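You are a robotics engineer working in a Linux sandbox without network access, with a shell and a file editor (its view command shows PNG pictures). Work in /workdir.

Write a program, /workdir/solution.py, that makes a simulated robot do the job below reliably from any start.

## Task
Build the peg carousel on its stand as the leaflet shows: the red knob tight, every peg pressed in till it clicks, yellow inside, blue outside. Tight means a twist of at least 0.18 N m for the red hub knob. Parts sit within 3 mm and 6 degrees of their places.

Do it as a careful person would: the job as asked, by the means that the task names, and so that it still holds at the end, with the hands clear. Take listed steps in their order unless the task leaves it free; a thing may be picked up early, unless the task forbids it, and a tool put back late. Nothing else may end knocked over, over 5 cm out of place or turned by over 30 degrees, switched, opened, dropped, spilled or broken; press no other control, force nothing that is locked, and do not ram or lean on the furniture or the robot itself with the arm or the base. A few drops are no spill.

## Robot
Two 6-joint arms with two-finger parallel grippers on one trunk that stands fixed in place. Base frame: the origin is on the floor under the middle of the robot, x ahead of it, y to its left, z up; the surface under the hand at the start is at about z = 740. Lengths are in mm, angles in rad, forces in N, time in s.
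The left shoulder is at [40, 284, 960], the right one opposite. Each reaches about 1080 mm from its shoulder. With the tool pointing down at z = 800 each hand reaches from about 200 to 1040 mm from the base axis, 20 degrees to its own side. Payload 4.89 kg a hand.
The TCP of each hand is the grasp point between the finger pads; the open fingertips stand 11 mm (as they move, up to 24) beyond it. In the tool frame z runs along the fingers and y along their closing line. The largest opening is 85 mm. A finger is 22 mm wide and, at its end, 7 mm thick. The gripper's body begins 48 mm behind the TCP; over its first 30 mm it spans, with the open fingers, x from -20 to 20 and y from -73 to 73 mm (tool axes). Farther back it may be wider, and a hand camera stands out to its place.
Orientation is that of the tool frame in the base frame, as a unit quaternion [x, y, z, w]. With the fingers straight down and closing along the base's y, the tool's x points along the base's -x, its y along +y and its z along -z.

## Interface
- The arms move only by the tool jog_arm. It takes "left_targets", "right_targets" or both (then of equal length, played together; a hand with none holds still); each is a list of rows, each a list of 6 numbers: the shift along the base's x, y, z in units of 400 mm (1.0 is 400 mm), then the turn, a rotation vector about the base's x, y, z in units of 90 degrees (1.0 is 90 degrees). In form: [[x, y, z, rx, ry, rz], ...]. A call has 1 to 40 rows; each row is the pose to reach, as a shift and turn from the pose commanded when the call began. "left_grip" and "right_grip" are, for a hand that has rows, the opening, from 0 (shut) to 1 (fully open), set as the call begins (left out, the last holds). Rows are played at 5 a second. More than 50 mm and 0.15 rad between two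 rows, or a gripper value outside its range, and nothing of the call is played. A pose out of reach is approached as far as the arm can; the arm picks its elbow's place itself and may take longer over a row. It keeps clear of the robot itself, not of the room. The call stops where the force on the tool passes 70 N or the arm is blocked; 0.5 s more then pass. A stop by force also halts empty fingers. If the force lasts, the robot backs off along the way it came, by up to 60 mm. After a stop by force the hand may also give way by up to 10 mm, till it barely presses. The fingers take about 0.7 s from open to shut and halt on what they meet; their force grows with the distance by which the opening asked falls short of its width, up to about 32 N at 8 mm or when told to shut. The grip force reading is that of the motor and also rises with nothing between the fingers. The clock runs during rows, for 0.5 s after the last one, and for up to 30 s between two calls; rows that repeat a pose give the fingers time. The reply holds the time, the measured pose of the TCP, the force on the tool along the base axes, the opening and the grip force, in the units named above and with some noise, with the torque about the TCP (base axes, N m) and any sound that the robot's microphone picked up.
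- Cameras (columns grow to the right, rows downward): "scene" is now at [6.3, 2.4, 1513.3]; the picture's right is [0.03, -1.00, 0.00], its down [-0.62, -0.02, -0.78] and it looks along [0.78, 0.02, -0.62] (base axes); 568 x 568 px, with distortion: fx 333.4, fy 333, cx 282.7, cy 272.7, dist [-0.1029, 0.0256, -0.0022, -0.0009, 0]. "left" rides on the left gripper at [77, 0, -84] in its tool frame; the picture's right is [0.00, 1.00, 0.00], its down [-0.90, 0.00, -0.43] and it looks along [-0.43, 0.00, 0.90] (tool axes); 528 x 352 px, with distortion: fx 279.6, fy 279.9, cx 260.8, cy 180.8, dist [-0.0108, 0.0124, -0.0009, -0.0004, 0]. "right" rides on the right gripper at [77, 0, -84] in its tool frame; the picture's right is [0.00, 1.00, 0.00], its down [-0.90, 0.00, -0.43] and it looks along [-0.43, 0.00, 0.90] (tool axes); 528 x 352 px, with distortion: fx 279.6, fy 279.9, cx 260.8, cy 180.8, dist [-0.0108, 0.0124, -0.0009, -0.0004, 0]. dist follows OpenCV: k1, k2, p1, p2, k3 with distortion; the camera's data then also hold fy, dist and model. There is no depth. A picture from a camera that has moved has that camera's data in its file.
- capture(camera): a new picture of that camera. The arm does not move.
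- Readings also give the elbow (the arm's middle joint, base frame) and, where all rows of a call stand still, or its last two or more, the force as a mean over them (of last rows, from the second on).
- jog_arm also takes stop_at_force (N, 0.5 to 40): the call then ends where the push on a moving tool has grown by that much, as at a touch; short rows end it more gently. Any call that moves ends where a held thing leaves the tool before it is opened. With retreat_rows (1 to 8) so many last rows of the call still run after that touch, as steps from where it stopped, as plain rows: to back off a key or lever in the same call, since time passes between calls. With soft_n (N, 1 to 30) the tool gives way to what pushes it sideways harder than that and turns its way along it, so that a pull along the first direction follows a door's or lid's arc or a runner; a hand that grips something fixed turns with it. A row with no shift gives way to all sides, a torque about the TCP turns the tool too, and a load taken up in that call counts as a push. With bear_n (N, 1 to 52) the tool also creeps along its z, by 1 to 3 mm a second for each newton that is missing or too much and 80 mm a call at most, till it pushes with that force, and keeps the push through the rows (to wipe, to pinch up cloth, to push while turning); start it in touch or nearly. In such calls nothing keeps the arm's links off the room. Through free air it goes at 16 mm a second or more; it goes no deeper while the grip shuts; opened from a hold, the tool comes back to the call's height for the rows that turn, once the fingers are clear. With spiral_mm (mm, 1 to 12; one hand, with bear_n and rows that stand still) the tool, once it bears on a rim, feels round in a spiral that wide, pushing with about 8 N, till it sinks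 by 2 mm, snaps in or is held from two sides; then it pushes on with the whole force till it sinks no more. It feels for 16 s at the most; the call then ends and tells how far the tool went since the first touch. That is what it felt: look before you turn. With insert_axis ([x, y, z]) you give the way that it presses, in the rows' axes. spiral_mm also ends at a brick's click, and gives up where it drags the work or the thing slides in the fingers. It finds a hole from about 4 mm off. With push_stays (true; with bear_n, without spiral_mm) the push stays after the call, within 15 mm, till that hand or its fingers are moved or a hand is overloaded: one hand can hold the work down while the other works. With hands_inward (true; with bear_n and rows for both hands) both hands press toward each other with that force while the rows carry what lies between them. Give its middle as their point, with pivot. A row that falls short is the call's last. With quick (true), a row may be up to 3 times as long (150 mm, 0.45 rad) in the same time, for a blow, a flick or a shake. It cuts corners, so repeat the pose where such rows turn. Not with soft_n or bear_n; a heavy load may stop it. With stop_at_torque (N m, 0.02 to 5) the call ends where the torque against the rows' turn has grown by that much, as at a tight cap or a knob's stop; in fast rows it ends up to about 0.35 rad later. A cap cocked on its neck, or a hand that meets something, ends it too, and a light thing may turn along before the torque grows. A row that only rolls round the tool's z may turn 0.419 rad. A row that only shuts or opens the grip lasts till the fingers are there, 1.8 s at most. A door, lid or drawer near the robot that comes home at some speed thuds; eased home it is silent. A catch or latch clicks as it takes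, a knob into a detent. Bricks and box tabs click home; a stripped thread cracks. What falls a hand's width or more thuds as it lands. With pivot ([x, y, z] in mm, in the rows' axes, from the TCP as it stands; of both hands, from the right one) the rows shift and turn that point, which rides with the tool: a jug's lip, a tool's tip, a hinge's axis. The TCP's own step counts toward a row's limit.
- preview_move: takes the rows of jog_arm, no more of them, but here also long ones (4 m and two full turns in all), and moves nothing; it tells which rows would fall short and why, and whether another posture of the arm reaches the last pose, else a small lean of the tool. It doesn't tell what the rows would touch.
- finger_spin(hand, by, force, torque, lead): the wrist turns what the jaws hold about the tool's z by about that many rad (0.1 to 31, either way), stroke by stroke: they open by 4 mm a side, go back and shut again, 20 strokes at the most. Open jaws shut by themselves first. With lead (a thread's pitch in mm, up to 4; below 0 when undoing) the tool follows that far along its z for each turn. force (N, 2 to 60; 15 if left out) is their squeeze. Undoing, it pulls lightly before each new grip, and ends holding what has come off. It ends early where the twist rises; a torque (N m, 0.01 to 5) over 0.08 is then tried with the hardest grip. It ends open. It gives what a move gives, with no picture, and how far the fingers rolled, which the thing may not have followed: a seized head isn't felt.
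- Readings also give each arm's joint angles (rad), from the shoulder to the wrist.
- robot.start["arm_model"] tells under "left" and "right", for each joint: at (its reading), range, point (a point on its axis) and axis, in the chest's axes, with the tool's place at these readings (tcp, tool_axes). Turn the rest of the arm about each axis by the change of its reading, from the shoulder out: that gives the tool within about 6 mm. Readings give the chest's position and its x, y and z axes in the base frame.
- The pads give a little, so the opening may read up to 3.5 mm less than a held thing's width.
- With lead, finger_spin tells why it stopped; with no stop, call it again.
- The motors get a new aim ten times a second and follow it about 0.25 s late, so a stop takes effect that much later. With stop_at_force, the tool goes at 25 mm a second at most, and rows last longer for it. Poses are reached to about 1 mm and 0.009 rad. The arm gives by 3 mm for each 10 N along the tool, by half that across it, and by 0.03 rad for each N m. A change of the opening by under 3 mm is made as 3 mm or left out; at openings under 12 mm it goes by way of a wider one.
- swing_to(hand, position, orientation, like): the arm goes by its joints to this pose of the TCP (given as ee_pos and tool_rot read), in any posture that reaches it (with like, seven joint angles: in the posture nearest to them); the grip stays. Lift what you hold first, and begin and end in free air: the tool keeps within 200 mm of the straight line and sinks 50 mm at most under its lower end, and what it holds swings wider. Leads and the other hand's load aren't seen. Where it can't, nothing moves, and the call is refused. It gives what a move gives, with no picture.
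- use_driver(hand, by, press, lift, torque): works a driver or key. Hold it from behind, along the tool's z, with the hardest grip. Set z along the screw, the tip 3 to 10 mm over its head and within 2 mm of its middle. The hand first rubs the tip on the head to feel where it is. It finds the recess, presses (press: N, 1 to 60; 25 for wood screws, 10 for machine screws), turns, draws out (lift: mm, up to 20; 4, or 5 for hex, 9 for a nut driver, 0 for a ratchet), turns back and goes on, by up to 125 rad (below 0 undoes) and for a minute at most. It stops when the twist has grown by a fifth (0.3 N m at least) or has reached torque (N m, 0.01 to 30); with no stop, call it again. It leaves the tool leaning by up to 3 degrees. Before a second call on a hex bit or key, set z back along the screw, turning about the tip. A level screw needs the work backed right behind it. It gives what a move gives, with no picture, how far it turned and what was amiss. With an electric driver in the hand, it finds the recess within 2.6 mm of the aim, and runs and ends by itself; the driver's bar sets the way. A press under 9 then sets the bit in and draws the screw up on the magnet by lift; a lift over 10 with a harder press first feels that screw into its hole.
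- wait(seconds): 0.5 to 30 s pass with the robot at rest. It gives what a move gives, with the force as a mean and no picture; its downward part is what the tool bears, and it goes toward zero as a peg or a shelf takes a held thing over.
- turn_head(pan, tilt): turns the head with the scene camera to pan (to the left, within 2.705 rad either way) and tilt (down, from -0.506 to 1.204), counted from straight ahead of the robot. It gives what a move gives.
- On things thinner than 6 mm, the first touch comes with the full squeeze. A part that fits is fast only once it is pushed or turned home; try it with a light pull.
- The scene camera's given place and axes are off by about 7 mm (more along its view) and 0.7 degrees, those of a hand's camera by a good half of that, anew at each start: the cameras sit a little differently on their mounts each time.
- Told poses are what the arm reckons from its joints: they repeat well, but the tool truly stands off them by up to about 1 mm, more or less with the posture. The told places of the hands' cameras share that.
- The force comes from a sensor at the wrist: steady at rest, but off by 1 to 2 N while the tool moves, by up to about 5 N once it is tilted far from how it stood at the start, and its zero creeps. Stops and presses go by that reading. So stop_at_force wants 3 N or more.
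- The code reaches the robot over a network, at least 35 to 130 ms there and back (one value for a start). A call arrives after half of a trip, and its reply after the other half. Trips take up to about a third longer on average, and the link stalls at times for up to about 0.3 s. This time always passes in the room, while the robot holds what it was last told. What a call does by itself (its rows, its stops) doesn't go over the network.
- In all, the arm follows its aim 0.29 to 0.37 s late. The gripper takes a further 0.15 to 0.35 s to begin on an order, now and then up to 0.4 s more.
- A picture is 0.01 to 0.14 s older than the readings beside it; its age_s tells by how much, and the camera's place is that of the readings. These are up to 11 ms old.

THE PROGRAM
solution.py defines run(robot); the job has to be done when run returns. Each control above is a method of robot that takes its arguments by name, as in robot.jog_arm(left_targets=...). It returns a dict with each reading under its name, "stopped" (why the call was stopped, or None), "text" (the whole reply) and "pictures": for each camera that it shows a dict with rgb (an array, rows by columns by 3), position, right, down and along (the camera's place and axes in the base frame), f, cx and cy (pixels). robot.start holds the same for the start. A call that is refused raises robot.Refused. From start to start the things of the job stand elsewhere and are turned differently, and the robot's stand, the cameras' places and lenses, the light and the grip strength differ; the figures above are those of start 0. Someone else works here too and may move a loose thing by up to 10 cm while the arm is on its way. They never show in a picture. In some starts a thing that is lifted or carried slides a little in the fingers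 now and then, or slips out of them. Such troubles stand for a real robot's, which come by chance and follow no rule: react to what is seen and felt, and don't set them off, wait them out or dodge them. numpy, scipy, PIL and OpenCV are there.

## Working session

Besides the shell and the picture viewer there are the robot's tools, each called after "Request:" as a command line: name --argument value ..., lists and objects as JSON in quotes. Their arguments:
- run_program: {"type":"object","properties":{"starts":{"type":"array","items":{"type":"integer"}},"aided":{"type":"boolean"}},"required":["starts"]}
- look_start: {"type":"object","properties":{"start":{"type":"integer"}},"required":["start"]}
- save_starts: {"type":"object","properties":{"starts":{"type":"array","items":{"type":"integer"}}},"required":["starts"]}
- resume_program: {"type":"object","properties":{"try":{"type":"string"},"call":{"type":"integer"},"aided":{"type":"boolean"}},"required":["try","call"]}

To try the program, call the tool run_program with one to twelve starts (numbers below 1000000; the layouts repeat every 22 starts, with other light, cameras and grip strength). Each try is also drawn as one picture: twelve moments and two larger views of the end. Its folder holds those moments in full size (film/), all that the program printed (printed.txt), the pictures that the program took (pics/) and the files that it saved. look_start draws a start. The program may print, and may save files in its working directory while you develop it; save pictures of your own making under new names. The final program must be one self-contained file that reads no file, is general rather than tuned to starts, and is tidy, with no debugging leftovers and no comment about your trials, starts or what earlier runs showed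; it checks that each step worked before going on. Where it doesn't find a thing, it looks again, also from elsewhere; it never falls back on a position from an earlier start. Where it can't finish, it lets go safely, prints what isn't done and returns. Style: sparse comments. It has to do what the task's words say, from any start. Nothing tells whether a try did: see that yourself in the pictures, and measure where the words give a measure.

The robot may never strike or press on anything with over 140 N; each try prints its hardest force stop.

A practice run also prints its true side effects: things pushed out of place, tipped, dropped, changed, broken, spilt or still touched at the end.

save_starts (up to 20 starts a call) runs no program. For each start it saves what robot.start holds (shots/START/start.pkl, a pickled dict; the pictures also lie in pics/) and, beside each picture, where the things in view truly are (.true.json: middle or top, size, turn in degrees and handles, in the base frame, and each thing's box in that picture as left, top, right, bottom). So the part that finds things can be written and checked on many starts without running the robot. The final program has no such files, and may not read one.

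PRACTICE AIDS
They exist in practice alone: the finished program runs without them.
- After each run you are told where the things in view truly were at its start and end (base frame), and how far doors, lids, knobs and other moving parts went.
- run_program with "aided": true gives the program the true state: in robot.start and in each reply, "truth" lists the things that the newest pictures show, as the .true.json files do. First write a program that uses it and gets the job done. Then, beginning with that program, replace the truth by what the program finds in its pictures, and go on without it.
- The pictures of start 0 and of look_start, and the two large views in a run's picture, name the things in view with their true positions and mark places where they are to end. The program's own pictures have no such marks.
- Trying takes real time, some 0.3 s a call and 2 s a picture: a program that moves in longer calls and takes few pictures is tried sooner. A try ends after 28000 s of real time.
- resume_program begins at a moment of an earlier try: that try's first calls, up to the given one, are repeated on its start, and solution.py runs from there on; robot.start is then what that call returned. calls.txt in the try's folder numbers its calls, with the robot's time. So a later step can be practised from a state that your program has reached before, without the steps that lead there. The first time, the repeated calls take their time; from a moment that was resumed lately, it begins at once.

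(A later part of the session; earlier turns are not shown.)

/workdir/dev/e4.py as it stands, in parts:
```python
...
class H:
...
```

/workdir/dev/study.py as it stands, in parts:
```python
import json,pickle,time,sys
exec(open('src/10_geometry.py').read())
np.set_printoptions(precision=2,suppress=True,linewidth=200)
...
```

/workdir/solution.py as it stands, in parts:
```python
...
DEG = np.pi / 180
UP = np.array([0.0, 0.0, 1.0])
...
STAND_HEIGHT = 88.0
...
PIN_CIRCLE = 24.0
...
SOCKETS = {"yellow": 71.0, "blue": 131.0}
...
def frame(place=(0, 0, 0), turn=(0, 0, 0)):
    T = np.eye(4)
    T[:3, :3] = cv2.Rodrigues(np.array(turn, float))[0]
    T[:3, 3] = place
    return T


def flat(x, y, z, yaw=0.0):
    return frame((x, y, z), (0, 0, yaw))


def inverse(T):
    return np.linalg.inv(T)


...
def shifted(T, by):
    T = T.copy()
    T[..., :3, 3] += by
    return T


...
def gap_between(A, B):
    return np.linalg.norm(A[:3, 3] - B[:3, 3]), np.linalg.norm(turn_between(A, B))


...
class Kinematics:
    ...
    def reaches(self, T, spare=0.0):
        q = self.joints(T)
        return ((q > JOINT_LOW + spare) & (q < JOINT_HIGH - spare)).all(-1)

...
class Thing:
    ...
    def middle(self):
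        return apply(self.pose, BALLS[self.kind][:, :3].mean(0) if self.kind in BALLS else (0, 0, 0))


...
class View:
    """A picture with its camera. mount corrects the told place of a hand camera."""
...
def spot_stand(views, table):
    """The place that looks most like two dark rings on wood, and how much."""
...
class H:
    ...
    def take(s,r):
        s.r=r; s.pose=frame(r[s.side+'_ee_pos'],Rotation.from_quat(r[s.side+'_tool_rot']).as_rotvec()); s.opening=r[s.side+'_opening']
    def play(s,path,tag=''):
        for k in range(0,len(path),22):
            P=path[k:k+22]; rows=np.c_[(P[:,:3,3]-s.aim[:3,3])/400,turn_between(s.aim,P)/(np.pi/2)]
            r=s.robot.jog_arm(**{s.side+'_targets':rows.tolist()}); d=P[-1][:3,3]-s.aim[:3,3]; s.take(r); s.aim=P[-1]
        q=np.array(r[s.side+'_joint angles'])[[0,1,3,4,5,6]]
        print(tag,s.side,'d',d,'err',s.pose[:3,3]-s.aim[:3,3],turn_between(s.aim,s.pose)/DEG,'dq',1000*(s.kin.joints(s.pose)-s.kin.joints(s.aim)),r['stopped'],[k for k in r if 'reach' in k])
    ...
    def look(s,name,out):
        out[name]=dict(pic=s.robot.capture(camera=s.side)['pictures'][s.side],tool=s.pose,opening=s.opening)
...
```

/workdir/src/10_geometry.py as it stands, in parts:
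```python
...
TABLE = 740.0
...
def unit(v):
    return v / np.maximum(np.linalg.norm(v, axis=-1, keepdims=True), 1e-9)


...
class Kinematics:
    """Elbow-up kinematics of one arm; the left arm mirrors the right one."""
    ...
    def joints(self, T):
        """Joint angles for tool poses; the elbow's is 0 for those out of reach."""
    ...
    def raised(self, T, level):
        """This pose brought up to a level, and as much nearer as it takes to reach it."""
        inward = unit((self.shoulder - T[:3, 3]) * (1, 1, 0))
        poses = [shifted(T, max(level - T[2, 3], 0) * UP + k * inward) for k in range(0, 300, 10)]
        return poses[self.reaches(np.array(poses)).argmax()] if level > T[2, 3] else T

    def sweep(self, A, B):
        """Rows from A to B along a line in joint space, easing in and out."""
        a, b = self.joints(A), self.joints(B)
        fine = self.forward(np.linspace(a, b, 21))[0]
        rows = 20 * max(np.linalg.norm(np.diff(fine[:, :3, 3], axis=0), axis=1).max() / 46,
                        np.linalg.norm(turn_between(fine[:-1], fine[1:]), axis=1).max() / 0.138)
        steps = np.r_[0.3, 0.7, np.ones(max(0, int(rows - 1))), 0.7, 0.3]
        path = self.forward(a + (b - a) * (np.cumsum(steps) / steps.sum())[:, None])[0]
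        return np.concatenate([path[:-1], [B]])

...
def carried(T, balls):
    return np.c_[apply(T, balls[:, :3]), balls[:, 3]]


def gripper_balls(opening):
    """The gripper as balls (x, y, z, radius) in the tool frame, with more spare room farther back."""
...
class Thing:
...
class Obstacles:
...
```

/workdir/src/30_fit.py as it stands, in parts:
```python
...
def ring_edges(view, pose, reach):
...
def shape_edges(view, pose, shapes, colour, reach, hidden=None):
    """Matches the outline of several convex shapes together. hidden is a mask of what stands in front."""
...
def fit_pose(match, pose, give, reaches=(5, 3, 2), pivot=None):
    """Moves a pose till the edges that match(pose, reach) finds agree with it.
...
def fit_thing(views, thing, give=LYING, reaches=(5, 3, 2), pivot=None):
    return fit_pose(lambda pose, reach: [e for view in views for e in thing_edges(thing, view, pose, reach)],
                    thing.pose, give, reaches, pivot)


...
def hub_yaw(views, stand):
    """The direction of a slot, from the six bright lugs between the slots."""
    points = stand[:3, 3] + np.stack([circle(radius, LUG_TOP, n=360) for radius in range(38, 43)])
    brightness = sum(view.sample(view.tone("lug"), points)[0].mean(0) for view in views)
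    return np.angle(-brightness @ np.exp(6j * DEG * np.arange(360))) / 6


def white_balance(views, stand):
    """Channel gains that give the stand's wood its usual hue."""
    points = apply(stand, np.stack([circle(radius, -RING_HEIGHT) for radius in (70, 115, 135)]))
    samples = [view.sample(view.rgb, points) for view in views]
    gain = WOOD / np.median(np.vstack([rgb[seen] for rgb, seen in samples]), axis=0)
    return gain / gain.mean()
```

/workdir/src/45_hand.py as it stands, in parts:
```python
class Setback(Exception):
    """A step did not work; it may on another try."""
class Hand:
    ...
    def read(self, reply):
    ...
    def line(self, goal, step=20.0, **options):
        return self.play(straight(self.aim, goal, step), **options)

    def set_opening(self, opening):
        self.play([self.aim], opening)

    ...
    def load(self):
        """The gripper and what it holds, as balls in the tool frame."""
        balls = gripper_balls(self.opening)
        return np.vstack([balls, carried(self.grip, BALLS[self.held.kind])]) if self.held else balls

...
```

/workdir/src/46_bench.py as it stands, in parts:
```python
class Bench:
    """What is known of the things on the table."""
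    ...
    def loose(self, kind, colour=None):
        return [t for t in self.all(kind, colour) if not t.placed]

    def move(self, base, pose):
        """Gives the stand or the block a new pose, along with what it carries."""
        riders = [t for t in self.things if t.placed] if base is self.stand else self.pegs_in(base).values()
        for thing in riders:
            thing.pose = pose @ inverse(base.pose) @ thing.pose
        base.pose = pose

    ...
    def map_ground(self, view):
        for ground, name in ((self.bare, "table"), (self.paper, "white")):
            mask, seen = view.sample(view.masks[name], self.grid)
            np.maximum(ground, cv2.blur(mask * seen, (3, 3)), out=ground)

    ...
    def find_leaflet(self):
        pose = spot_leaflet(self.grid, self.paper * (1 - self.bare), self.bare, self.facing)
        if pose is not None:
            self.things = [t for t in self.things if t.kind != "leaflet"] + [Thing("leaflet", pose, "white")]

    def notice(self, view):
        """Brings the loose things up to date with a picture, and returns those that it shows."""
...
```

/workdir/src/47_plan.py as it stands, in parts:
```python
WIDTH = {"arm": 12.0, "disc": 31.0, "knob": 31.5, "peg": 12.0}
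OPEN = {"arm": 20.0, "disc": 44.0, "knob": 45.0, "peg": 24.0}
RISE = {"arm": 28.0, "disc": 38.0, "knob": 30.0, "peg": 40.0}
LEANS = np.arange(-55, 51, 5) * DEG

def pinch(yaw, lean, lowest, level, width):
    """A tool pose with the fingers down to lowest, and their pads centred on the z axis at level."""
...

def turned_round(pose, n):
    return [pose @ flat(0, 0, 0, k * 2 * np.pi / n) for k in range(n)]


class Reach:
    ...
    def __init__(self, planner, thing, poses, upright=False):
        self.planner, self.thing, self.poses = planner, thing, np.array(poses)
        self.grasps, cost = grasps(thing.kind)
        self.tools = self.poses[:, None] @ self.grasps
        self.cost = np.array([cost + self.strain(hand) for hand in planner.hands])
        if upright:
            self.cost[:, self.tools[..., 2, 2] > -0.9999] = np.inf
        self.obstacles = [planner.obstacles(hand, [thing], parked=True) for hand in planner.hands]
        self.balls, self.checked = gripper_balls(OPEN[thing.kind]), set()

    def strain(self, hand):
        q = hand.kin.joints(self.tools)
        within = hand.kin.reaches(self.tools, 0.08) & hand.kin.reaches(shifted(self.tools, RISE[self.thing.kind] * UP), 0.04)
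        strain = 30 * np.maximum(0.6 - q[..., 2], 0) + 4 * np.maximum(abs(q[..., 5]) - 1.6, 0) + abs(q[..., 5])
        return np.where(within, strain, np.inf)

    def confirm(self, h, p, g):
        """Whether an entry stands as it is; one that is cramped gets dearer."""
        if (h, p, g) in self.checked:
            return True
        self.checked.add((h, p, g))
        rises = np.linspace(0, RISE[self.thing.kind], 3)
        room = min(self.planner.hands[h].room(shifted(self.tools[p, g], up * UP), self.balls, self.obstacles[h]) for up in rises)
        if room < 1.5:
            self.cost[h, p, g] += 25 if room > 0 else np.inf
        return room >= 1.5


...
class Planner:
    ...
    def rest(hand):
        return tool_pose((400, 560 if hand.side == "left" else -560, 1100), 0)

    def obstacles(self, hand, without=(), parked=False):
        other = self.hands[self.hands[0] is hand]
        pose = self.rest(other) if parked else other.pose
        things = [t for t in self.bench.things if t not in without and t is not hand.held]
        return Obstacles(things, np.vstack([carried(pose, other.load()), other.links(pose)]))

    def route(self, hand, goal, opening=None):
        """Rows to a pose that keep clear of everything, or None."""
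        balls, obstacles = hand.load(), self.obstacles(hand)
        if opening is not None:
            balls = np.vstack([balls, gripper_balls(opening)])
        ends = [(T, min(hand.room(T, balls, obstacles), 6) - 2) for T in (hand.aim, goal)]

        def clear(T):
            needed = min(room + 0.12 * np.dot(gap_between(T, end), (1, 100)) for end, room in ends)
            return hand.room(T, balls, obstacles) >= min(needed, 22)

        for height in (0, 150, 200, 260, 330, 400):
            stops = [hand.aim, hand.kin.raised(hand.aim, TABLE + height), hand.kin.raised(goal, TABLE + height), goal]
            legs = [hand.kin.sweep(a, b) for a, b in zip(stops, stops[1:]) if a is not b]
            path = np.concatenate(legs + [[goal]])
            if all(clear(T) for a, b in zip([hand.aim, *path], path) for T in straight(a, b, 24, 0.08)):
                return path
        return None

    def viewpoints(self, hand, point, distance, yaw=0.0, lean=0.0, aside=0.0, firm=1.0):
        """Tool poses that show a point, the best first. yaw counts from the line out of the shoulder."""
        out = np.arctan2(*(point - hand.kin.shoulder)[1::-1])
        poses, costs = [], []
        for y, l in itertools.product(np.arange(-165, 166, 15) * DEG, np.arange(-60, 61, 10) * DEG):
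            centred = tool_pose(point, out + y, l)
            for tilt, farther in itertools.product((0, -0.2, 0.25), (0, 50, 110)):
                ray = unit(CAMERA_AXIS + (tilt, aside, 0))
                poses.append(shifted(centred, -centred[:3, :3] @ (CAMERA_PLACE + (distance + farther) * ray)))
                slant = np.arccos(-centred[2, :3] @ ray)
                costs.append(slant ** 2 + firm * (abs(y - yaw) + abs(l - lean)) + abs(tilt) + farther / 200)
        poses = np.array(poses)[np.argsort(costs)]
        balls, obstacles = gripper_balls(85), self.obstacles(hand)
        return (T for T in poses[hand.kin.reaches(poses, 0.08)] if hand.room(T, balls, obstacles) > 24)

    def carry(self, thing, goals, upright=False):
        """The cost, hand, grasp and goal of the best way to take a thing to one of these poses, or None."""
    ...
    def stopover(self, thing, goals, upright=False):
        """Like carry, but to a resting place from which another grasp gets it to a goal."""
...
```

```bash
cd /workdir && python3 - <<'E'
g=open('src/47_plan.py').read()
g=g.replace('''RISE = {"arm": 28.0, "disc": 38.0, "knob": 30.0, "peg": 40.0}
''','''STANDOFF = {"arm": 30.0, "disc": 34.0, "knob": 30.0, "peg": 42.0}
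LIFT = {"arm": 21.0, "disc": 36.0, "knob": 20.0, "peg": 17.0}
''')
g=g.replace('''def turned_round(pose, n):''','''def backed(T, kind):
    """Where the open fingers stand before they slide over a thing."""
    along = T[..., :3, 2]
    return shifted(T, along * STANDOFF[kind] / np.minimum(along[..., 2:], -0.6))


def turned_round(pose, n):''')
g=g.replace('''        self.tools = self.poses[:, None] @ self.grasps
''','''        self.tools = self.poses[:, None] @ self.grasps
        self.stages = np.array([self.tools, backed(self.tools, thing.kind), shifted(self.tools, LIFT[thing.kind] * UP)])
''')
g=g.replace('''        within = hand.kin.reaches(self.tools, 0.08) & hand.kin.reaches(shifted(self.tools, RISE[self.thing.kind] * UP), 0.04)
''','''        within = hand.kin.reaches(self.stages, 0.05).all(0)
''')
g=g.replace('''        rises = np.linspace(0, RISE[self.thing.kind], 3)
        room = min(self.planner.hands[h].room(shifted(self.tools[p, g], up * UP), self.balls, self.obstacles[h]) for up in rises)
''','''        room = min(self.planner.hands[h].room(T, self.balls, self.obstacles[h]) for T in self.stages[:, p, g])
''')
g=g.replace('''        return (T for T in poses[hand.kin.reaches(poses, 0.08)] if hand.room(T, balls, obstacles) > 24)''','''        poses = poses[hand.kin.reaches(poses, 0.08) & (poses[:, 2, 3] > TABLE + 160)]
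        return (T for T in poses if hand.room(T, balls, obstacles) > 24)''')
open('src/47_plan.py','w').write(g)
E
cat > src/50_job.py <<'E'


class Worker:
    """Looking, travelling and handling, common to all steps of the job."""

    def __init__(self, robot):
        self.robot = robot
        self.hands = [Hand(robot, side) for side in ("left", "right")]
        self.bench = self.planner = None

    def travel(self, hand, goal, opening=None):
        path = self.planner.route(hand, goal, opening)
        if path is None:
            raise Setback(f"the {hand.side} hand has no clear way")
        if not hand.play(path, opening) or gap_between(hand.pose, goal)[0] > 5:
            raise Setback(f"the {hand.side} hand was held up")

    def make_way_for(self, hand):
        other = self.hands[self.hands[0] is hand]
        if gap_between(other.aim, Planner.rest(other))[0] > 5:
            self.travel(other, Planner.rest(other))

    def look_at(self, hand, point, distance, **wishes):
        self.make_way_for(hand)
        pose = next(self.planner.viewpoints(hand, point, distance, **wishes), None)
        if pose is None:
            return None
        self.travel(hand, pose, 85)
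        return hand.look()

    def nearer_hand(self, point):
        return min(self.hands, key=lambda hand: np.linalg.norm(point - hand.kin.shoulder))

    def find_stand(self):
        views = [View(self.robot.start["pictures"][hand.side], hand.pose, hand.opening) for hand in self.hands]
        self.bench = Bench(frame(spot_stand(views)[0]))
        self.planner = Planner(self.bench, self.hands)

    def calibrate(self, hand):
        stand, views = self.bench.stand, []
        for distance, yaw, lean, aside in ((300, 0, -20, 0.3), (300, -50, 0, -0.3), (220, -105, 0, 0.15),
                                           (210, 0, 10, 0.0), (300, 50, 0, 0.3), (220, 105, 0, -0.15)):
            view = self.look_at(hand, stand.middle, distance, yaw=yaw * DEG, lean=lean * DEG, aside=aside, firm=3)
            views += [view] if view else []
        hand.mount, pose, share = calibrate(views, frame((*stand.middle[:2], TABLE + STAND_HEIGHT)))
        if share < 0.6:
            raise Setback("the stand is not where it seemed to be")
        hand.gain = white_balance(views, pose)
        pose = pose @ flat(0, 0, 0, hub_yaw(views, pose))
        stand.pose = fit_pose(lambda at, reach: [shape_edges(view, at, LUGS, "lug", reach) for view in views],
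                              pose, (0, 0, 0, 0, 0, 0.05), (2, 1.5))[0]
        for view in views:
            view.rgb *= np.float32(hand.gain)
            self.bench.map_ground(view)

    def survey(self, bearings, radius, hand=None):
        for bearing in self.bench.facing + np.array(bearings) * DEG:
            point = np.r_[self.bench.stand.middle[:2] + radius * np.array([np.cos(bearing), np.sin(bearing)]), TABLE]
            view = self.look_at(hand or self.nearer_hand(point), point, 330, firm=0.15)
            if view:
                self.bench.notice(view)

    def get_bearings(self):
        self.find_stand()
        for hand, side in zip(self.hands[::-1], (-1, 1)):
            self.calibrate(hand)
            self.survey(side * np.array([115, 85, 50]), 310, hand)
        self.bench.find_leaflet()

    def refit_stand(self, view):
        stand = self.bench.stand
        pose, share = fit_pose(lambda at, reach: [ring_edges(view, at, reach)], stand.pose, (5, 5, 0, 0, 0, 0))
        if share < 0.4:
            raise Setback("the stand is not where it was")
        self.bench.move(stand, pose)

    def pick(self, hand, thing, grasp):
        self.make_way_for(hand)
        self.travel(hand, backed(thing.pose @ grasp, thing.kind), OPEN[thing.kind])
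        give = (4, 4, 0, 0, 0, 0.05 * (thing.kind == "arm"))
        pose, share = fit_thing([hand.look()], thing, give, (9, 5, 3, 2))
        if share < 0.4:
            raise Setback(f"the {thing.name} is not where it was")
        thing.pose = pose
        hand.line(backed(pose @ grasp, thing.kind))
        if not hand.line(pose @ grasp, stop_at_force=8):
            raise Setback(f"the fingers met something beside the {thing.name}")
        hand.set_opening(0)
        if abs(hand.opening - WIDTH[thing.kind]) > 3.5:
            raise Setback(f"the fingers did not close on the {thing.name}")
        thing.pose, share = fit_thing([hand.look()], thing, give)
        hand.take(thing)
        if not hand.line(shifted(hand.aim, LIFT[thing.kind] * UP), 8):
            raise Setback(f"the {thing.name} did not come up")

    def hover(self, hand, goal, height):
        return shifted(goal, height * UP) @ inverse(hand.grip)

    def set_down(self, hand, spot):
        kind = hand.held.kind
        self.travel(hand, self.hover(hand, spot, LIFT[kind]))
        hand.line(self.hover(hand, spot, -2), stop_at_force=4)
        self.let_go(hand)

    def let_go(self, hand):
        kind, hand.held = hand.held.kind, None
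        hand.set_opening(OPEN[kind])
        hand.line(backed(hand.aim, kind), 12)

    def offer(self, hand, seat, mouth):
        """Brings the held part to just above its seat, given in the stand's frame, and returns the seat's pose."""
        stand = self.bench.stand
        self.travel(hand, self.hover(hand, stand.pose @ seat, LIFT[hand.held.kind]))
        view = hand.look()
        self.refit_stand(view)
        hand.held.pose, share = fit_thing([view], hand.held, (0.5, 0.5, 0, 0, 0, 0), (3, 2))
        hand.take(hand.held)
        goal = stand.pose @ seat
        hand.line(self.hover(hand, goal, mouth + 2))
        return goal

    def fetch(self, kind, colour, seats, upright=False):
        """Picks up a loose part with a grasp that suits one of these seats; returns the hand and the seat's index."""
        for _ in range(4):
            goals = [self.bench.stand.pose @ seat for seat in seats]
            parts = self.bench.loose(kind, colour)
            ways = [(way, part) for part in parts if (way := self.planner.carry(part, goals, upright))]
            if ways:
                (_, hand, grasp, goal), part = min(ways, key=lambda w: w[0][0])
                self.pick(hand, part, grasp)
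                return hand, next(k for k, g in enumerate(goals) if g is goal)
            for part in parts:
                if way := self.planner.stopover(part, goals, upright):
                    _, hand, grasp, spot = way
                    self.pick(hand, part, grasp)
                    self.set_down(hand, spot)
                    part.pose = spot
                    break
        raise Setback(f"no {colour} {kind} is within reach")
E
cat > dev/trace.py <<'E'


import pickle,time,traceback
np.set_printoptions(precision=2,suppress=True,linewidth=220)
_LOG=open('log.txt','w',buffering=1); _VIEWS=[]; _ST={'t':0,'n':0}
def log(*a): print('%4d %6.1f'%(_ST['n'],_ST['t']),*a,file=_LOG)
def P6(T): return '%s rpy%s'%(T[:3,3],Rotation.from_matrix(T[:3,:3]).as_euler('xyz',degrees=True).round(1))
class Spy:
    def __init__(s,r): s._r=r; s.start=r.start; s.Refused=r.Refused
    def __getattr__(s,name):
        f=getattr(s._r,name)
        def call(**k):
            _ST['n']+=1
            try: r=f(**k)
            except s.Refused as e: log('REFUSED',name,e); raise
            if name=='capture': return r
            _ST['t']=r.get('t',_ST['t']); side=k.get('hand') or ('left' if 'left_targets' in k else 'right')
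            keys=tuple(x+':' for x in r); extra=[l for l in r['text'].split('\n') if l and not l.startswith(('t:','left_','right_','chest','head pan','truth'))]
            log('   ',name[:4],side[0],len(k.get(side+'_targets',())),{a:(round(b,2) if isinstance(b,float) else b) for a,b in k.items() if 'targets' not in a and a!='hand'} or '','p',r[side+'_ee_pos'],'F',r[side+'_wrist_force'],'o',r[side+'_opening'],' | '.join(extra))
            _ST['r']=r
            return r
        return call
def _wrap(owner,name,before=None,after=None):
    f=owner[name] if isinstance(owner,dict) else getattr(owner,name,None)
    if f is None: return
    def g(*a,**k):
        if before: log(name,before(*a,**k))
        t=time.process_time()
        try: r=f(*a,**k)
        except Setback as e: log('SETBACK in',name,e); raise
        if after: log('  ',name,after(r,*a,**k),'(%.1fs)'%(time.process_time()-t) if time.process_time()-t>0.5 else '')
        return r
    if isinstance(owner,dict): owner[name]=g
    else: setattr(owner,name,g)
def _look(v,h):
    _VIEWS.append(dict(n=_ST['n'],side=h.side,tool=h.pose,opening=h.opening,mount=h.mount,gain=h.gain,held=h.held and (h.held.kind,h.held.colour,h.held.pose),things=[(t.kind,t.colour,t.pose,t.placed) for t in _ST['w'].bench.things] if _ST.get('w') and _ST['w'].bench else []))
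    pickle.dump(_VIEWS,open('views.pkl','wb')); return h.side
_wrap(Hand,'look',None,_look)
_wrap(globals(),'fit_pose',None,lambda r,m,pose,*a,**k:'share %.2f moved %s'%(r[1],P6(inverse(pose)@r[0])) if not _ST.get('quiet') else '')
_wrap(globals(),'calibrate',None,lambda r,*a:'mount %s stand %s share %.2f'%(r[0]*(1,1,1,57.3,57.3,57.3),r[1][:3,3],r[2]))
_n=Bench.notice; _l=log
def _notice(s,*a,**k):
    global log
    log=lambda *a:None
    try: r=_n(s,*a,**k)
    finally: log=_l
    log('   notice',[t.kind for t in r if t.kind!='peg'],sum(t.kind=='peg' for t in r),'loose',{k:len(s.loose(k)) for k in('arm','disc','knob','peg')}); return r
Bench.notice=_notice
_wrap(Worker,'__init__',lambda s,*a:_ST.update(w=s))
_wrap(Worker,'pick',lambda s,h,t,g,*a,**k:'%s %s %s grasp %s'%(h.side,t.name,P6(t.pose),P6(g)))
_wrap(Worker,'offer',lambda s,h,seat,*a,**k:P6(s.bench.stand.pose@seat))
_wrap(Worker,'set_down',lambda s,h,spot,*a,**k:P6(spot))
E
cat > dev/mk.sh <<'E'
#!/bin/bash
# usage: mk.sh [extra dev files]
cd /workdir; cat src/[0-9]*.py "$@" > solution.py; python3 -m py_compile solution.py && wc -l solution.py; rm -rf __pycache__
E
chmod +x dev/mk.sh
cat > dev/e5.py <<'E'
def run(robot):
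    robot=Spy(robot); w=Worker(robot); w.get_bearings(); B=w.bench
    for t in B.things: t.kind=='peg' or log(t.name,P6(t.pose))
    def height(h,goal): return log('HEIGHT',P6(inverse(goal)@h.held.pose)) or (inverse(goal)@h.held.pose)[2,3]
    def done(h,goal): t=h.held; w.let_go(h); t.pose=goal; t.placed=True; h.look()
    A=[p@flat(PIN_CIRCLE,0,0) for p in turned_round(np.eye(4),6)]; S=list(A)
    while S:
        h,k=w.fetch('arm','white',S); goal=w.offer(h,S.pop(k),14)
        h.line(w.hover(h,goal,-3),stop_at_force=5)
        if height(h,goal)>3:
            h.look(); h.play([h.aim]*2,bear_n=6,spiral_mm=3,insert_axis=[0,0,-1]); height(h,goal)
        done(h,goal)
    S=turned_round(flat(0,0,15),16); h,k=w.fetch('disc','teal',S); goal=w.offer(h,S[k],29)
    h.line(w.hover(h,goal,-3),stop_at_force=5)
    if height(h,goal)>3:
        h.look(); h.play([h.aim]*2,bear_n=6,spiral_mm=3,insert_axis=[0,0,-1]); height(h,goal)
    done(h,goal)
    S=turned_round(flat(0,0,31),16); h,k=w.fetch('knob','red',S,True); goal=w.offer(h,S[k],13)
    h.line(w.hover(h,goal,-3),stop_at_force=5); height(h,goal); h.look(); t=h.held
    for i in range(3):
        h.read(robot.finger_spin(hand=h.side,by=20,force=15,torque=0.25,lead=1.25)); h.aim=h.pose; height(h,goal); h.look()
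        if h.stopped: break
    done(h,goal)
    for c,x in SOCKETS.items():
        S=[p for a in A for p in turned_round(a@flat(x,0,6),2)]
        while S:
            h,k=w.fetch('peg',c,S); goal=w.offer(h,S[k],10); del S[k//2*2:k//2*2+2]
            h.line(w.hover(h,goal,-3),stop_at_force=4)
            if height(h,goal)>8:
                h.look(); h.play([h.aim]*2,bear_n=8,spiral_mm=3,insert_axis=[0,0,-1]); height(h,goal)
            h.line(shifted(h.aim,-22*UP),stop_at_force=35); height(h,goal); h.look()
            done(h,goal)
    for h in w.hands: w.look_at(h,B.stand.middle,300)
E
dev/mk.sh dev/trace.py dev/e5.py; python3 dev/t7.py 3 5 7
```

```text
1213 solution.py
3 {'arm': 6, 'disc': 1, 'knob': 1, 'block': 1, 'leaflet': 1} 6 6 2.3s
    arm None l0(4) l0(7) l0(10) r0(11) l10(28) STUCK1 0.7s
    disc None r5(15) 0.1s
    knob None via:r10(24) r0(0) 0.7s
    peg yellow r0(1) r0(2) r0(2) l0(6) r10(26) r15(36) 0.4s
    peg blue r0(1) r0(2) r0(2) l15(34) r20(48) STUCK1 2.1s
5 {'arm': 6, 'disc': 1, 'knob': 1, 'block': 1, 'leaflet': 1} 6 6 2.0s
    arm None l0(1) l0(2) l0(3) l0(4) l0(6) l0(14) 0.5s
    disc None r-35(87) 0.1s
    knob None STUCK1 0.6s
    peg yellow r0(1) r10(26) l15(37) r25(57) r40(89) via:r0(16) l0(4) 0.5s
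    peg blue r0(1) r0(5) r15(37) l25(58) via:r0(17) l0(5) via:r0(18) l0(5) 0.5s
7 {'arm': 6, 'disc': 1, 'knob': 1, 'block': 1, 'leaflet': 1} 6 6 2.0s
    arm None l0(4) l0(4) l0(5) l0(6) l0(10) l40(90) 0.5s
    disc None r15(35) 0.1s
    knob None via:r0(7) l0(0) 0.6s
    peg yellow l0(1) r0(1) l0(2) r0(2) l15(34) r30(67) 0.3s
    peg blue r0(1) r0(2) r0(3) l10(24) l25(58) STUCK1 1.7s
```

Request:
run_program --starts '[19]'

```text
start 19: the program crashed; ended at 84 s after 47 calls; force stops 0; side effects: pc arm2 is still touched; picture: runs/007_start19/film.png
truly, at the start (base frame, mm): carousel arm middle [629.0, 302.0, 748.0], turned -113.0 degrees; carousel arm middle [738.0, 251.0, 748.0], turned -86.0 degrees; carousel arm middle [784.0, 319.0, 748.0], turned -89.0 degrees; carousel arm middle [832.0, 332.0, 748.0], turned -91.0 degrees; carousel arm middle [873.0, 349.0, 748.0], turned -86.0 degrees; carousel arm middle [929.0, 375.0, 748.0], turned -97.0 degrees; locking disc middle [1001.0, -198.0, 748.0], turned -101.0 degrees; red hub knob middle [1054.0, -312.0, 749.0], turned -78.0 degrees; yellow swivel peg middle [700.0, -238.0, 784.0], turned -82.0 degrees; yellow swivel peg middle [782.0, -383.0, 784.0], turned -82.0 degrees; yellow swivel peg middle [826.0, -272.0, 784.0], turned -82.0 degrees; yellow swivel peg middle [715.0, -341.0, 784.0], turned -82.0 degrees; yellow swivel peg middle [759.0, -229.0, 784.0], turned -82.0 degrees; yellow swivel peg middle [841.0, -375.0, 784.0], turned -82.0 degrees; blue swivel peg middle [767.0, -281.0, 784.0], turned -82.0 degrees; blue swivel peg middle [707.0, -289.0, 784.0], turned -82.0 degrees
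truly, at the end (base frame, mm): carousel arm middle [629.0, 302.0, 748.0], turned -113.0 degrees; carousel arm middle [738.0, 251.0, 769.0], turned -86.0 degrees; carousel arm middle [784.0, 319.0, 748.0], turned -89.0 degrees; carousel arm middle [832.0, 332.0, 748.0], turned -91.0 degrees; carousel arm middle [873.0, 349.0, 748.0], turned -86.0 degrees; locking disc middle [1001.0, -198.0, 748.0], turned -101.0 degrees; red hub knob middle [1054.0, -312.0, 749.0], turned -78.0 degrees; yellow swivel peg middle [700.0, -238.0, 784.0], turned -82.0 degrees; yellow swivel peg middle [782.0, -383.0, 784.0], turned -82.0 degrees; yellow swivel peg middle [826.0, -272.0, 784.0], turned -82.0 degrees; yellow swivel peg middle [715.0, -341.0, 784.0], turned -82.0 degrees; yellow swivel peg middle [759.0, -229.0, 784.0], turned -82.0 degrees; yellow swivel peg middle [841.0, -375.0, 784.0], turned -82.0 degrees; blue swivel peg middle [767.0, -281.0, 784.0], turned -82.0 degrees; blue swivel peg middle [707.0, -289.0, 784.0], turned -82.0 degrees; blue swivel peg middle [834.0, -323.0, 784.0], turned -82.0 degrees
Traceback (most recent call last):
  File "solution.py", line 1188, in run
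    h,k=w.fetch('arm','white',S); goal=w.offer(h,S.pop(k),14)
                                       ~~~~~~~^^^^^^^^^^^^^^^
  File "solution.py", line 1157, in g
    try: r=f(*a,**k)
           ~^^^^^^^^
  File "solution.py", line 1102, in offer
    self.travel(hand, self.hover(hand, stand.pose @ seat, LIFT[hand.held.kind]))
    ~~~~~~~~~~~^^^^^^^^^^^^^^^^^^^^^^^^^^^^^^^^^^^^^^^^^^^^^^^^^^^^^^^^^^^^^^^^^
  File "solution.py", line 1003, in travel
    raise Setback(f"the {hand.side} hand has no clear way")
<run_path>.Setback: the left hand has no clear way
```

```bash
cd /workdir && grep -v "jog_\|look" runs/007_start19/log.txt | cut -c1-200; tail -12 runs/007_start19/log.txt | grep jog_ | cut -c1-250
```

```text
   0    0.0 __init__ None
  13   22.4    calibrate mount [-2.63  0.43 -1.26  0.06 -0.23  0.05] stand [817.38  38.75 827.9 ] share 0.99 
  13   22.4    fit_pose share 0.96 moved [ 0. -0.  0.] rpy[0.  0.  0.4] 
  15   27.6    notice ['block'] 9 loose {'arm': 0, 'disc': 0, 'knob': 0, 'peg': 9}
  17   30.0    notice ['disc', 'knob', 'block'] 12 loose {'arm': 0, 'disc': 1, 'knob': 1, 'peg': 12}
  19   32.5    notice ['disc', 'knob'] 0 loose {'arm': 0, 'disc': 1, 'knob': 1, 'peg': 12}
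  34   63.1    calibrate mount [ 0.31  2.24 -2.01 -0.17 -0.21  0.21] stand [819.21  38.85 828.08] share 0.99 
  34   63.1    fit_pose share 0.96 moved [-0.  0.  0.] rpy[0.  0.  0.3] 
  36   67.4    notice ['arm', 'arm', 'arm', 'arm'] 0 loose {'arm': 4, 'disc': 1, 'knob': 1, 'peg': 12}
  38   69.8    notice ['arm', 'arm', 'arm', 'arm', 'arm'] 0 loose {'arm': 6, 'disc': 1, 'knob': 1, 'peg': 12}
  40   75.0    notice ['arm'] 0 loose {'arm': 6, 'disc': 1, 'knob': 1, 'peg': 12}
  40   75.0 wood stand [819.21  38.85 828.08] rpy[  0.    0.  -25.8]
  40   75.0 wood block [ 769.5 -305.9  740. ] rpy[  0.    0.  -81.4]
  40   75.0 teal disc [1000.3  -197.52  740.  ] rpy[0.  0.  9.4]
  40   75.0 red knob [1053.15 -311.77  740.  ] rpy[  0.    0.  -24.2]
  40   75.0 white arm [782.98 388.29 740.  ] rpy[  0.    0.  -89.3]
  40   75.0 white arm [655.74 365.58 740.  ] rpy[   0.    0. -113.]
  40   75.0 white arm [734.32 320.53 740.  ] rpy[  0.    0.  -86.1]
  40   75.0 white arm [833.45 401.22 740.  ] rpy[  0.    0.  -91.2]
  40   75.0 white arm [868.23 418.57 740.  ] rpy[  0.    0.  -85.9]
  40   75.0 white arm [937.41 445.09 740.  ] rpy[  0.    0.  -96.6]
  40   75.0 white leaflet [1084.   -8.  740.] rpy[ 0.   0.  -0.9]
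  40   75.0 pick left white arm [734.32 320.53 740.  ] rpy[  0.    0.  -86.1] grasp [43.   0.  26.7] rpy[180.   0. 180.]
  42   78.6    fit_pose share 0.94 moved [-0.03 -0.23  0.  ] rpy[ 0.   0.  -0.1] 
  46   82.9    fit_pose share 0.91 moved [ 0.25 -0.26  0.  ] rpy[0.  0.  0.2] 
  47   84.3 offer [839.06  52.35 828.08] rpy[ 0.   0.  34.2]
  47   84.3 SETBACK in offer the left hand has no clear way
  41   78.6     jog_ l 11 {'left_grip': 0.24} p [737.1, 277.4, 796.9] F [-0.2, 0.6, -0.5] o 20.4 left joints allow a turn about the tool's z of: [1.571, -4.538]
  43   79.7     jog_ l 1  p [737.1, 277.4, 796.8] F [-0.3, 0.3, -0.4] o 20.4 left joints allow a turn about the tool's z of: [1.571, -4.538]
  44   81.6     jog_ l 2 {'stop_at_force': 8} p [737.0, 277.3, 767.0] F [-0.3, 0.6, 0.4] o 20.4 left joints allow a turn about the tool's z of: [1.571, -4.538]
  45   82.9     jog_ l 1 {'left_grip': 0.0} p [737.0, 277.3, 767.0] F [-0.5, 0.7, 1.0] o 11.9 left joints allow a turn about the tool's z of: [1.571, -4.538]
  47   84.3     jog_ l 3  p [736.5, 277.3, 787.4] F [-0.3, 0.6, -0.2] o 11.9 left joints allow a turn about the tool's z of: [1.571, -4.538]
```

```bash
cd /workdir && cat >> dev/data.py <<'E'
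import json
def rec(run): return {d['n']:d for d in pickle.load(open(f'/workdir/runs/{run}/views.pkl','rb'))}
def rview(run,n,d=None):
    d=d or rec(run)[n]; b=f"/workdir/runs/{run}/pics/{n:03d}_{d['side']}"; p=json.load(open(b+'.json')); p['rgb']=cv2.imread(b+'.png')[...,::-1]
    return View(p,d['tool'],d['opening'],d['mount'],d['gain'])
def state(run,n):
    d=rec(run)[n]
    class Rb: start=pickle.load(open('/workdir/shots/0/start.pkl','rb'))
    T=[]
    for k,c,p,pl in d['things']: t=Thing(k,p,c); t.placed=pl; T.append(t)
    B=Bench(T[0].pose); B.things=[B.stand]+T[1:]; H=[Hand(Rb,x) for x in('left','right')]
    for h in H: h.pose=h.aim=Planner.rest(h)
    h=H[d['side']=='right']; h.pose=h.aim=d['tool']; h.opening=d['opening']
    if d['held']: h.take(min([t for t in T if t.kind==d['held'][0]],key=lambda t:gap_between(t.pose,d['held'][2])[0]))
    return B,Planner(B,H),h
E
cat > /tmp/t.py <<'E'
exec(open('dev/data.py').read())
B,P,h=state('007_start19',46); t=min(B.all('arm'),key=lambda t:gap_between(t.pose,h.pose)[0]); h.take(t); h.aim=h.pose=shifted(h.pose,21*UP)
goal=flat(839.06,52.35,849,34.2*DEG)@inverse(h.grip); ob=P.obstacles(h); b=h.load()
for height in (200,):
    stops=[h.aim,h.kin.raised(h.aim,TABLE+height),h.kin.raised(goal,TABLE+height),goal]
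    for a,c in zip(stops,stops[1:]):
        for T in h.kin.sweep(a,c): print(T[:3,3],h.kin.joints(T),'%.1f'%h.room(T,b,ob))
print(json.load(open('runs/007_start19/pics/046_left.json')))
E
python3 /tmp/t.py
```

```text
[738.45 277.28 799.04] [ 0.01  0.7   1.55  2.25  1.57 -1.49] 13.3
[740.93 277.25 825.1 ] [ 0.01  0.67  1.52  2.19  1.57 -1.49] -1.0
[742.29 277.23 862.93] [ 0.01  0.62  1.49  2.11  1.57 -1.49] 7.9
[741.   277.25 901.3 ] [ 0.01  0.57  1.46  2.03  1.57 -1.49] 25.0
[738.49 277.28 928.37] [ 0.01  0.54  1.43  1.98  1.57 -1.49] 25.0
[737.  277.3 940. ] [ 0.01  0.53  1.42  1.95  1.57 -1.49] 25.0
[741.8  274.24 940.87] [ 0.02  0.54  1.4   1.94  1.57 -1.45] 25.0
[752.73 266.94 942.76] [ 0.03  0.57  1.35  1.92  1.57 -1.35] 25.0
[767.63 256.12 945.14] [ 0.04  0.6   1.29  1.89  1.57 -1.2 ] 25.0
[781.67 244.87 947.13] [ 0.06  0.64  1.22  1.86  1.57 -1.05] 25.0
[794.82 233.23 948.74] [ 0.07  0.68  1.15  1.83  1.57 -0.91] 25.0
[807.05 221.22 949.97] [ 0.09  0.72  1.08  1.8   1.57 -0.76] 25.0
[818.34 208.89 950.82] [ 0.1   0.75  1.01  1.77  1.57 -0.62] 25.0
[828.65 196.28 951.3 ] [ 0.12  0.79  0.95  1.74  1.57 -0.47] 25.0
[837.98 183.43 951.42] [ 0.13  0.83  0.88  1.71  1.57 -0.32] 25.0
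[846.29 170.37 951.18] [ 0.14  0.87  0.81  1.68  1.57 -0.18] 25.0
[853.57 157.15 950.58] [ 0.16  0.91  0.74  1.65  1.57 -0.03] 25.0
[859.8  143.8  949.64] [0.17 0.94 0.67 1.62 1.57 0.11] 25.0
[864.98 130.38 948.36] [0.19 0.98 0.6  1.58 1.57 0.26] 25.0
[869.08 116.92 946.75] [0.2  1.02 0.54 1.55 1.57 0.41] 25.0
[872.1  103.47 944.81] [0.22 1.06 0.47 1.52 1.57 0.55] 25.0
[874.03  90.08 942.56] [0.23 1.09 0.4  1.49 1.57 0.7 ] 25.0
[874.73  80.75 940.8 ] [0.24 1.12 0.35 1.47 1.57 0.8 ] 25.0
[874.86  76.78 940.  ] [0.25 1.13 0.33 1.46 1.57 0.85] 25.0
[875.57  76.6  930.43] [0.25 1.13 0.36 1.49 1.57 0.85] 25.0
[876.26  76.42 908.03] [0.25 1.13 0.42 1.55 1.57 0.85] 18.6
[875.57  76.6  885.6 ] [0.25 1.13 0.48 1.61 1.57 0.85] 11.5
[874.86  76.78 876.  ] [0.25 1.12 0.51 1.63 1.57 0.85] 6.9
{'position': [642.2, 318.7, 1067.9], 'right': [0.1691, 0.9856, -0.0026], 'down': [0.9811, -0.1681, 0.0958], 'along': [0.094, -0.0187, -0.9954], 'f': 279.6, 'cx': 260.8, 'cy': 180.8, 'fy': 279.9, 'dist': [-0.0108, 0.0124, -0.0009, -0.0004, 0], 'model': 'radial', 'age_s': 0.034}
```

```bash
cd /workdir && python3 - <<'E'
g=open('src/47_plan.py').read()
i=g.index('    def route('); j=g.index('    def viewpoints(')
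g=g[:i]+'''    def route(self, hand, goal, opening=None):
        """Rows to a pose that keep clear of everything, or None. The room asked for grows away from both ends."""
        kin, balls, obstacles = hand.kin, hand.load(), self.obstacles(hand)
        if opening is not None:
            balls = np.vstack([balls, gripper_balls(opening)])
        ends = [(T, min(hand.room(T, balls, obstacles), 6) - 2) for T in (hand.aim, goal)]

        def clear(stops, margin):
            for a, b in zip(stops, stops[1:]):
                for T in kin.sweep(a, b, 0.5):
                    needed = min(room + margin / 180 * np.dot(gap_between(T, end), (1, 100)) for end, room in ends)
                    if hand.room(T, balls, obstacles) < min(needed, margin):
                        return False
            return True

        def way_up(T, level, margin):
            away = unit((T[:3, 3] - self.bench.stand.middle) * (1, 1, 0))
            for shift in (None, -50 * T[:3, 2], 40 * away + 15 * UP, 90 * away + 15 * UP):
                stops = [T] if shift is None else [T, shifted(T, shift)]
                stops += [kin.raised(stops[-1], level)] if level > stops[-1][2, 3] else []
                if kin.reaches(np.array(stops))[1:].all() and clear(stops, margin):
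                    return stops
            return None

        for margin, height in itertools.product((22, 10), (0, 150, 200, 260, 330, 400)):
            up, down = (way_up(T, TABLE + height, margin) for T in (hand.aim, goal))
            if up and down and clear([up[-1], down[-1]], margin):
                stops = up + down[::-1]
                return np.concatenate([kin.sweep(a, b, margin / 22) for a, b in zip(stops, stops[1:])] + [[goal]])
        return None

'''+g[j:]
open('src/47_plan.py','w').write(g)
g=open('src/10_geometry.py').read()
g=g.replace("def sweep(self, A, B):","def sweep(self, A, B, pace=1.0):").replace("max(0, int(rows - 1))","max(0, int(rows / pace - 1))")
g=g.replace('''        poses = [shifted(T, max(level - T[2, 3], 0) * UP + k * inward) for k in range(0, 300, 10)]
        return poses[self.reaches(np.array(poses)).argmax()] if level > T[2, 3] else T''','''        poses = np.array([shifted(T, (level - T[2, 3]) * UP + k * inward) for k in range(0, 300, 10)])
        return poses[self.reaches(poses).argmax()]''')
open('src/10_geometry.py','w').write(g)
g=open('dev/trace.py').read()
g=g.replace("'head pan','truth'))]","'head pan','truth','left joints allow','right joints allow'))]")
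open('dev/trace.py','w').write(g)
E
cat > /tmp/t.py <<'E'
exec(open('dev/data.py').read())
for hub,yaw in (((823.7,-26.4),27),((823.7,-26.4),-33),((830.7,61),-26.5),((830.7,61),33.5)):
  H=flat(*hub,828,yaw*DEG); A=[p@flat(24,0,0) for p in turned_round(H,6)]
  T=[Thing('stand',H)]+[Thing('arm',a) for a in A]+[Thing('peg',a@flat(71,0,6)) for a in A]; ob=Obstacles(T); G=A[0]@flat(131,0,6)
  for side in('left','right'):
    k=Kinematics(side); print(hub,yaw,side,np.linalg.norm((G[:3,3]-k.shoulder)[:2]).round(),end=': ')
    for l in (-55,-45,-35,-25,20,25,30,35,40,45,50):
        t=[G@pinch(0 if l>0 else np.pi,l*DEG,lo,lo+14,12) for lo in(44,55)]
        print(l,'e%.2f'%k.joints(shifted(t[0],17*UP))[2],*['%.0f'%ob.room(carried(x,gripper_balls(24))) for x in t],end=' | ')
    print()
E
python3 /tmp/t.py; dev/mk.sh dev/trace.py dev/e5.py
```

```text
(823.7, -26.4) 27 left 977.0: -55 e0.66 3 10 | -45 e0.60 9 17 | -35 e0.45 16 24 | -25 e0.00 24 25 | 20 e0.00 25 25 | 25 e0.00 24 25 | 30 e0.31 20 25 | 35 e0.45 16 24 | 40 e0.54 12 21 | 45 e0.60 9 17 | 50 e0.64 5 13 | 
(823.7, -26.4) 27 right 1014.0: -55 e0.88 3 10 | -45 e0.79 9 17 | -35 e0.60 16 24 | -25 e0.00 24 25 | 20 e0.00 25 25 | 25 e0.00 24 25 | 30 e0.43 20 25 | 35 e0.60 16 24 | 40 e0.71 12 21 | 45 e0.79 9 17 | 50 e0.85 5 13 | 
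(823.7, -26.4) -33 left 1039.0: -55 e0.72 3 10 | -45 e0.61 9 17 | -35 e0.32 16 24 | -25 e0.00 24 25 | 20 e0.00 25 25 | 25 e0.00 24 25 | 30 e0.00 20 25 | 35 e0.32 16 24 | 40 e0.50 12 21 | 45 e0.61 9 17 | 50 e0.68 5 13 | 
(823.7, -26.4) -33 right 946.0: -55 e0.83 3 10 | -45 e0.79 9 17 | -35 e0.68 16 24 | -25 e0.49 24 25 | 20 e0.35 25 25 | 25 e0.49 24 25 | 30 e0.60 20 25 | 35 e0.68 16 24 | 40 e0.74 12 21 | 45 e0.79 9 17 | 50 e0.82 5 13 | 
(830.7, 61) -26.5 left 1005.0: -55 e0.94 3 10 | -45 e0.85 9 17 | -35 e0.67 16 24 | -25 e0.29 24 25 | 20 e0.00 25 25 | 25 e0.29 24 25 | 30 e0.52 20 25 | 35 e0.67 16 24 | 40 e0.77 12 21 | 45 e0.85 9 17 | 50 e0.90 5 13 | 
(830.7, 61) -26.5 right 998.0: -55 e0.44 3 10 | -45 e0.35 9 17 | -35 e0.00 16 24 | -25 e0.00 24 25 | 20 e0.00 25 25 | 25 e0.00 24 25 | 30 e0.00 20 25 | 35 e0.00 16 24 | 40 e0.24 12 21 | 45 e0.35 9 17 | 50 e0.41 5 13 | 
(830.7, 61) 33.5 left 941.0: -55 e0.88 3 10 | -45 e0.84 9 17 | -35 e0.74 16 24 | -25 e0.57 24 25 | 20 e0.44 25 25 | 25 e0.57 24 25 | 30 e0.66 20 25 | 35 e0.74 16 24 | 40 e0.80 12 21 | 45 e0.84 9 17 | 50 e0.87 5 13 | 
(830.7, 61) 33.5 right 1063.0: -55 e0.53 3 10 | -45 e0.36 9 17 | -35 e0.00 16 24 | -25 e0.00 24 25 | 20 e0.00 25 25 | 25 e0.00 24 25 | 30 e0.00 20 25 | 35 e0.00 16 24 | 40 e0.13 12 21 | 45 e0.36 9 17 | 50 e0.47 5 13 | 
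1225 solution.py
```

Request:
run_program --starts '[19]'

```text
start 19: the program ran to its end; ended at 989 s after 429 calls; force stops 0; side effects: none; picture: runs/008_start19/film.png
truly, at the start (base frame, mm): carousel arm middle [629.0, 302.0, 748.0], turned -113.0 degrees; carousel arm middle [738.0, 251.0, 748.0], turned -86.0 degrees; carousel arm middle [784.0, 319.0, 748.0], turned -89.0 degrees; carousel arm middle [832.0, 332.0, 748.0], turned -91.0 degrees; carousel arm middle [873.0, 349.0, 748.0], turned -86.0 degrees; carousel arm middle [929.0, 375.0, 748.0], turned -97.0 degrees; locking disc middle [1001.0, -198.0, 748.0], turned -101.0 degrees; red hub knob middle [1054.0, -312.0, 749.0], turned -78.0 degrees; yellow swivel peg middle [700.0, -238.0, 784.0], turned -82.0 degrees; yellow swivel peg middle [782.0, -383.0, 784.0], turned -82.0 degrees; yellow swivel peg middle [826.0, -272.0, 784.0], turned -82.0 degrees; yellow swivel peg middle [715.0, -341.0, 784.0], turned -82.0 degrees; yellow swivel peg middle [759.0, -229.0, 784.0], turned -82.0 degrees; yellow swivel peg middle [841.0, -375.0, 784.0], turned -82.0 degrees; blue swivel peg middle [767.0, -281.0, 784.0], turned -82.0 degrees; blue swivel peg middle [707.0, -289.0, 784.0], turned -82.0 degrees
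truly, at the end (base frame, mm): carousel arm middle [735.0, 78.0, 837.0], turned 155.0 degrees; carousel arm middle [895.0, 91.0, 837.0], turned 35.0 degrees; carousel arm middle [812.0, 131.0, 837.0], turned 94.0 degrees; carousel arm middle [742.0, -14.0, 837.0], turned -145.0 degrees; carousel arm middle [826.0, -54.0, 837.0], turned -86.0 degrees; carousel arm middle [902.0, -3.0, 837.0], turned -26.0 degrees; locking disc middle [819.0, 39.0, 853.0], turned -87.0 degrees; red hub knob middle [818.0, 39.0, 871.0], turned -175.0 degrees; yellow swivel peg middle [812.0, 133.0, 873.0], turned -85.0 degrees; yellow swivel peg middle [740.0, -15.0, 873.0], turned 35.0 degrees; yellow swivel peg middle [903.0, -4.0, 873.0], turned -23.0 degrees; yellow swivel peg middle [826.0, -56.0, 873.0], turned 95.0 degrees; yellow swivel peg middle [897.0, 92.0, 873.0], turned 36.0 degrees; yellow swivel peg middle [733.0, 79.0, 873.0], turned -26.0 degrees; blue swivel peg middle [946.0, 127.0, 873.0], turned 35.0 degrees; blue swivel peg middle [807.0, 193.0, 873.0], turned -86.0 degrees
```

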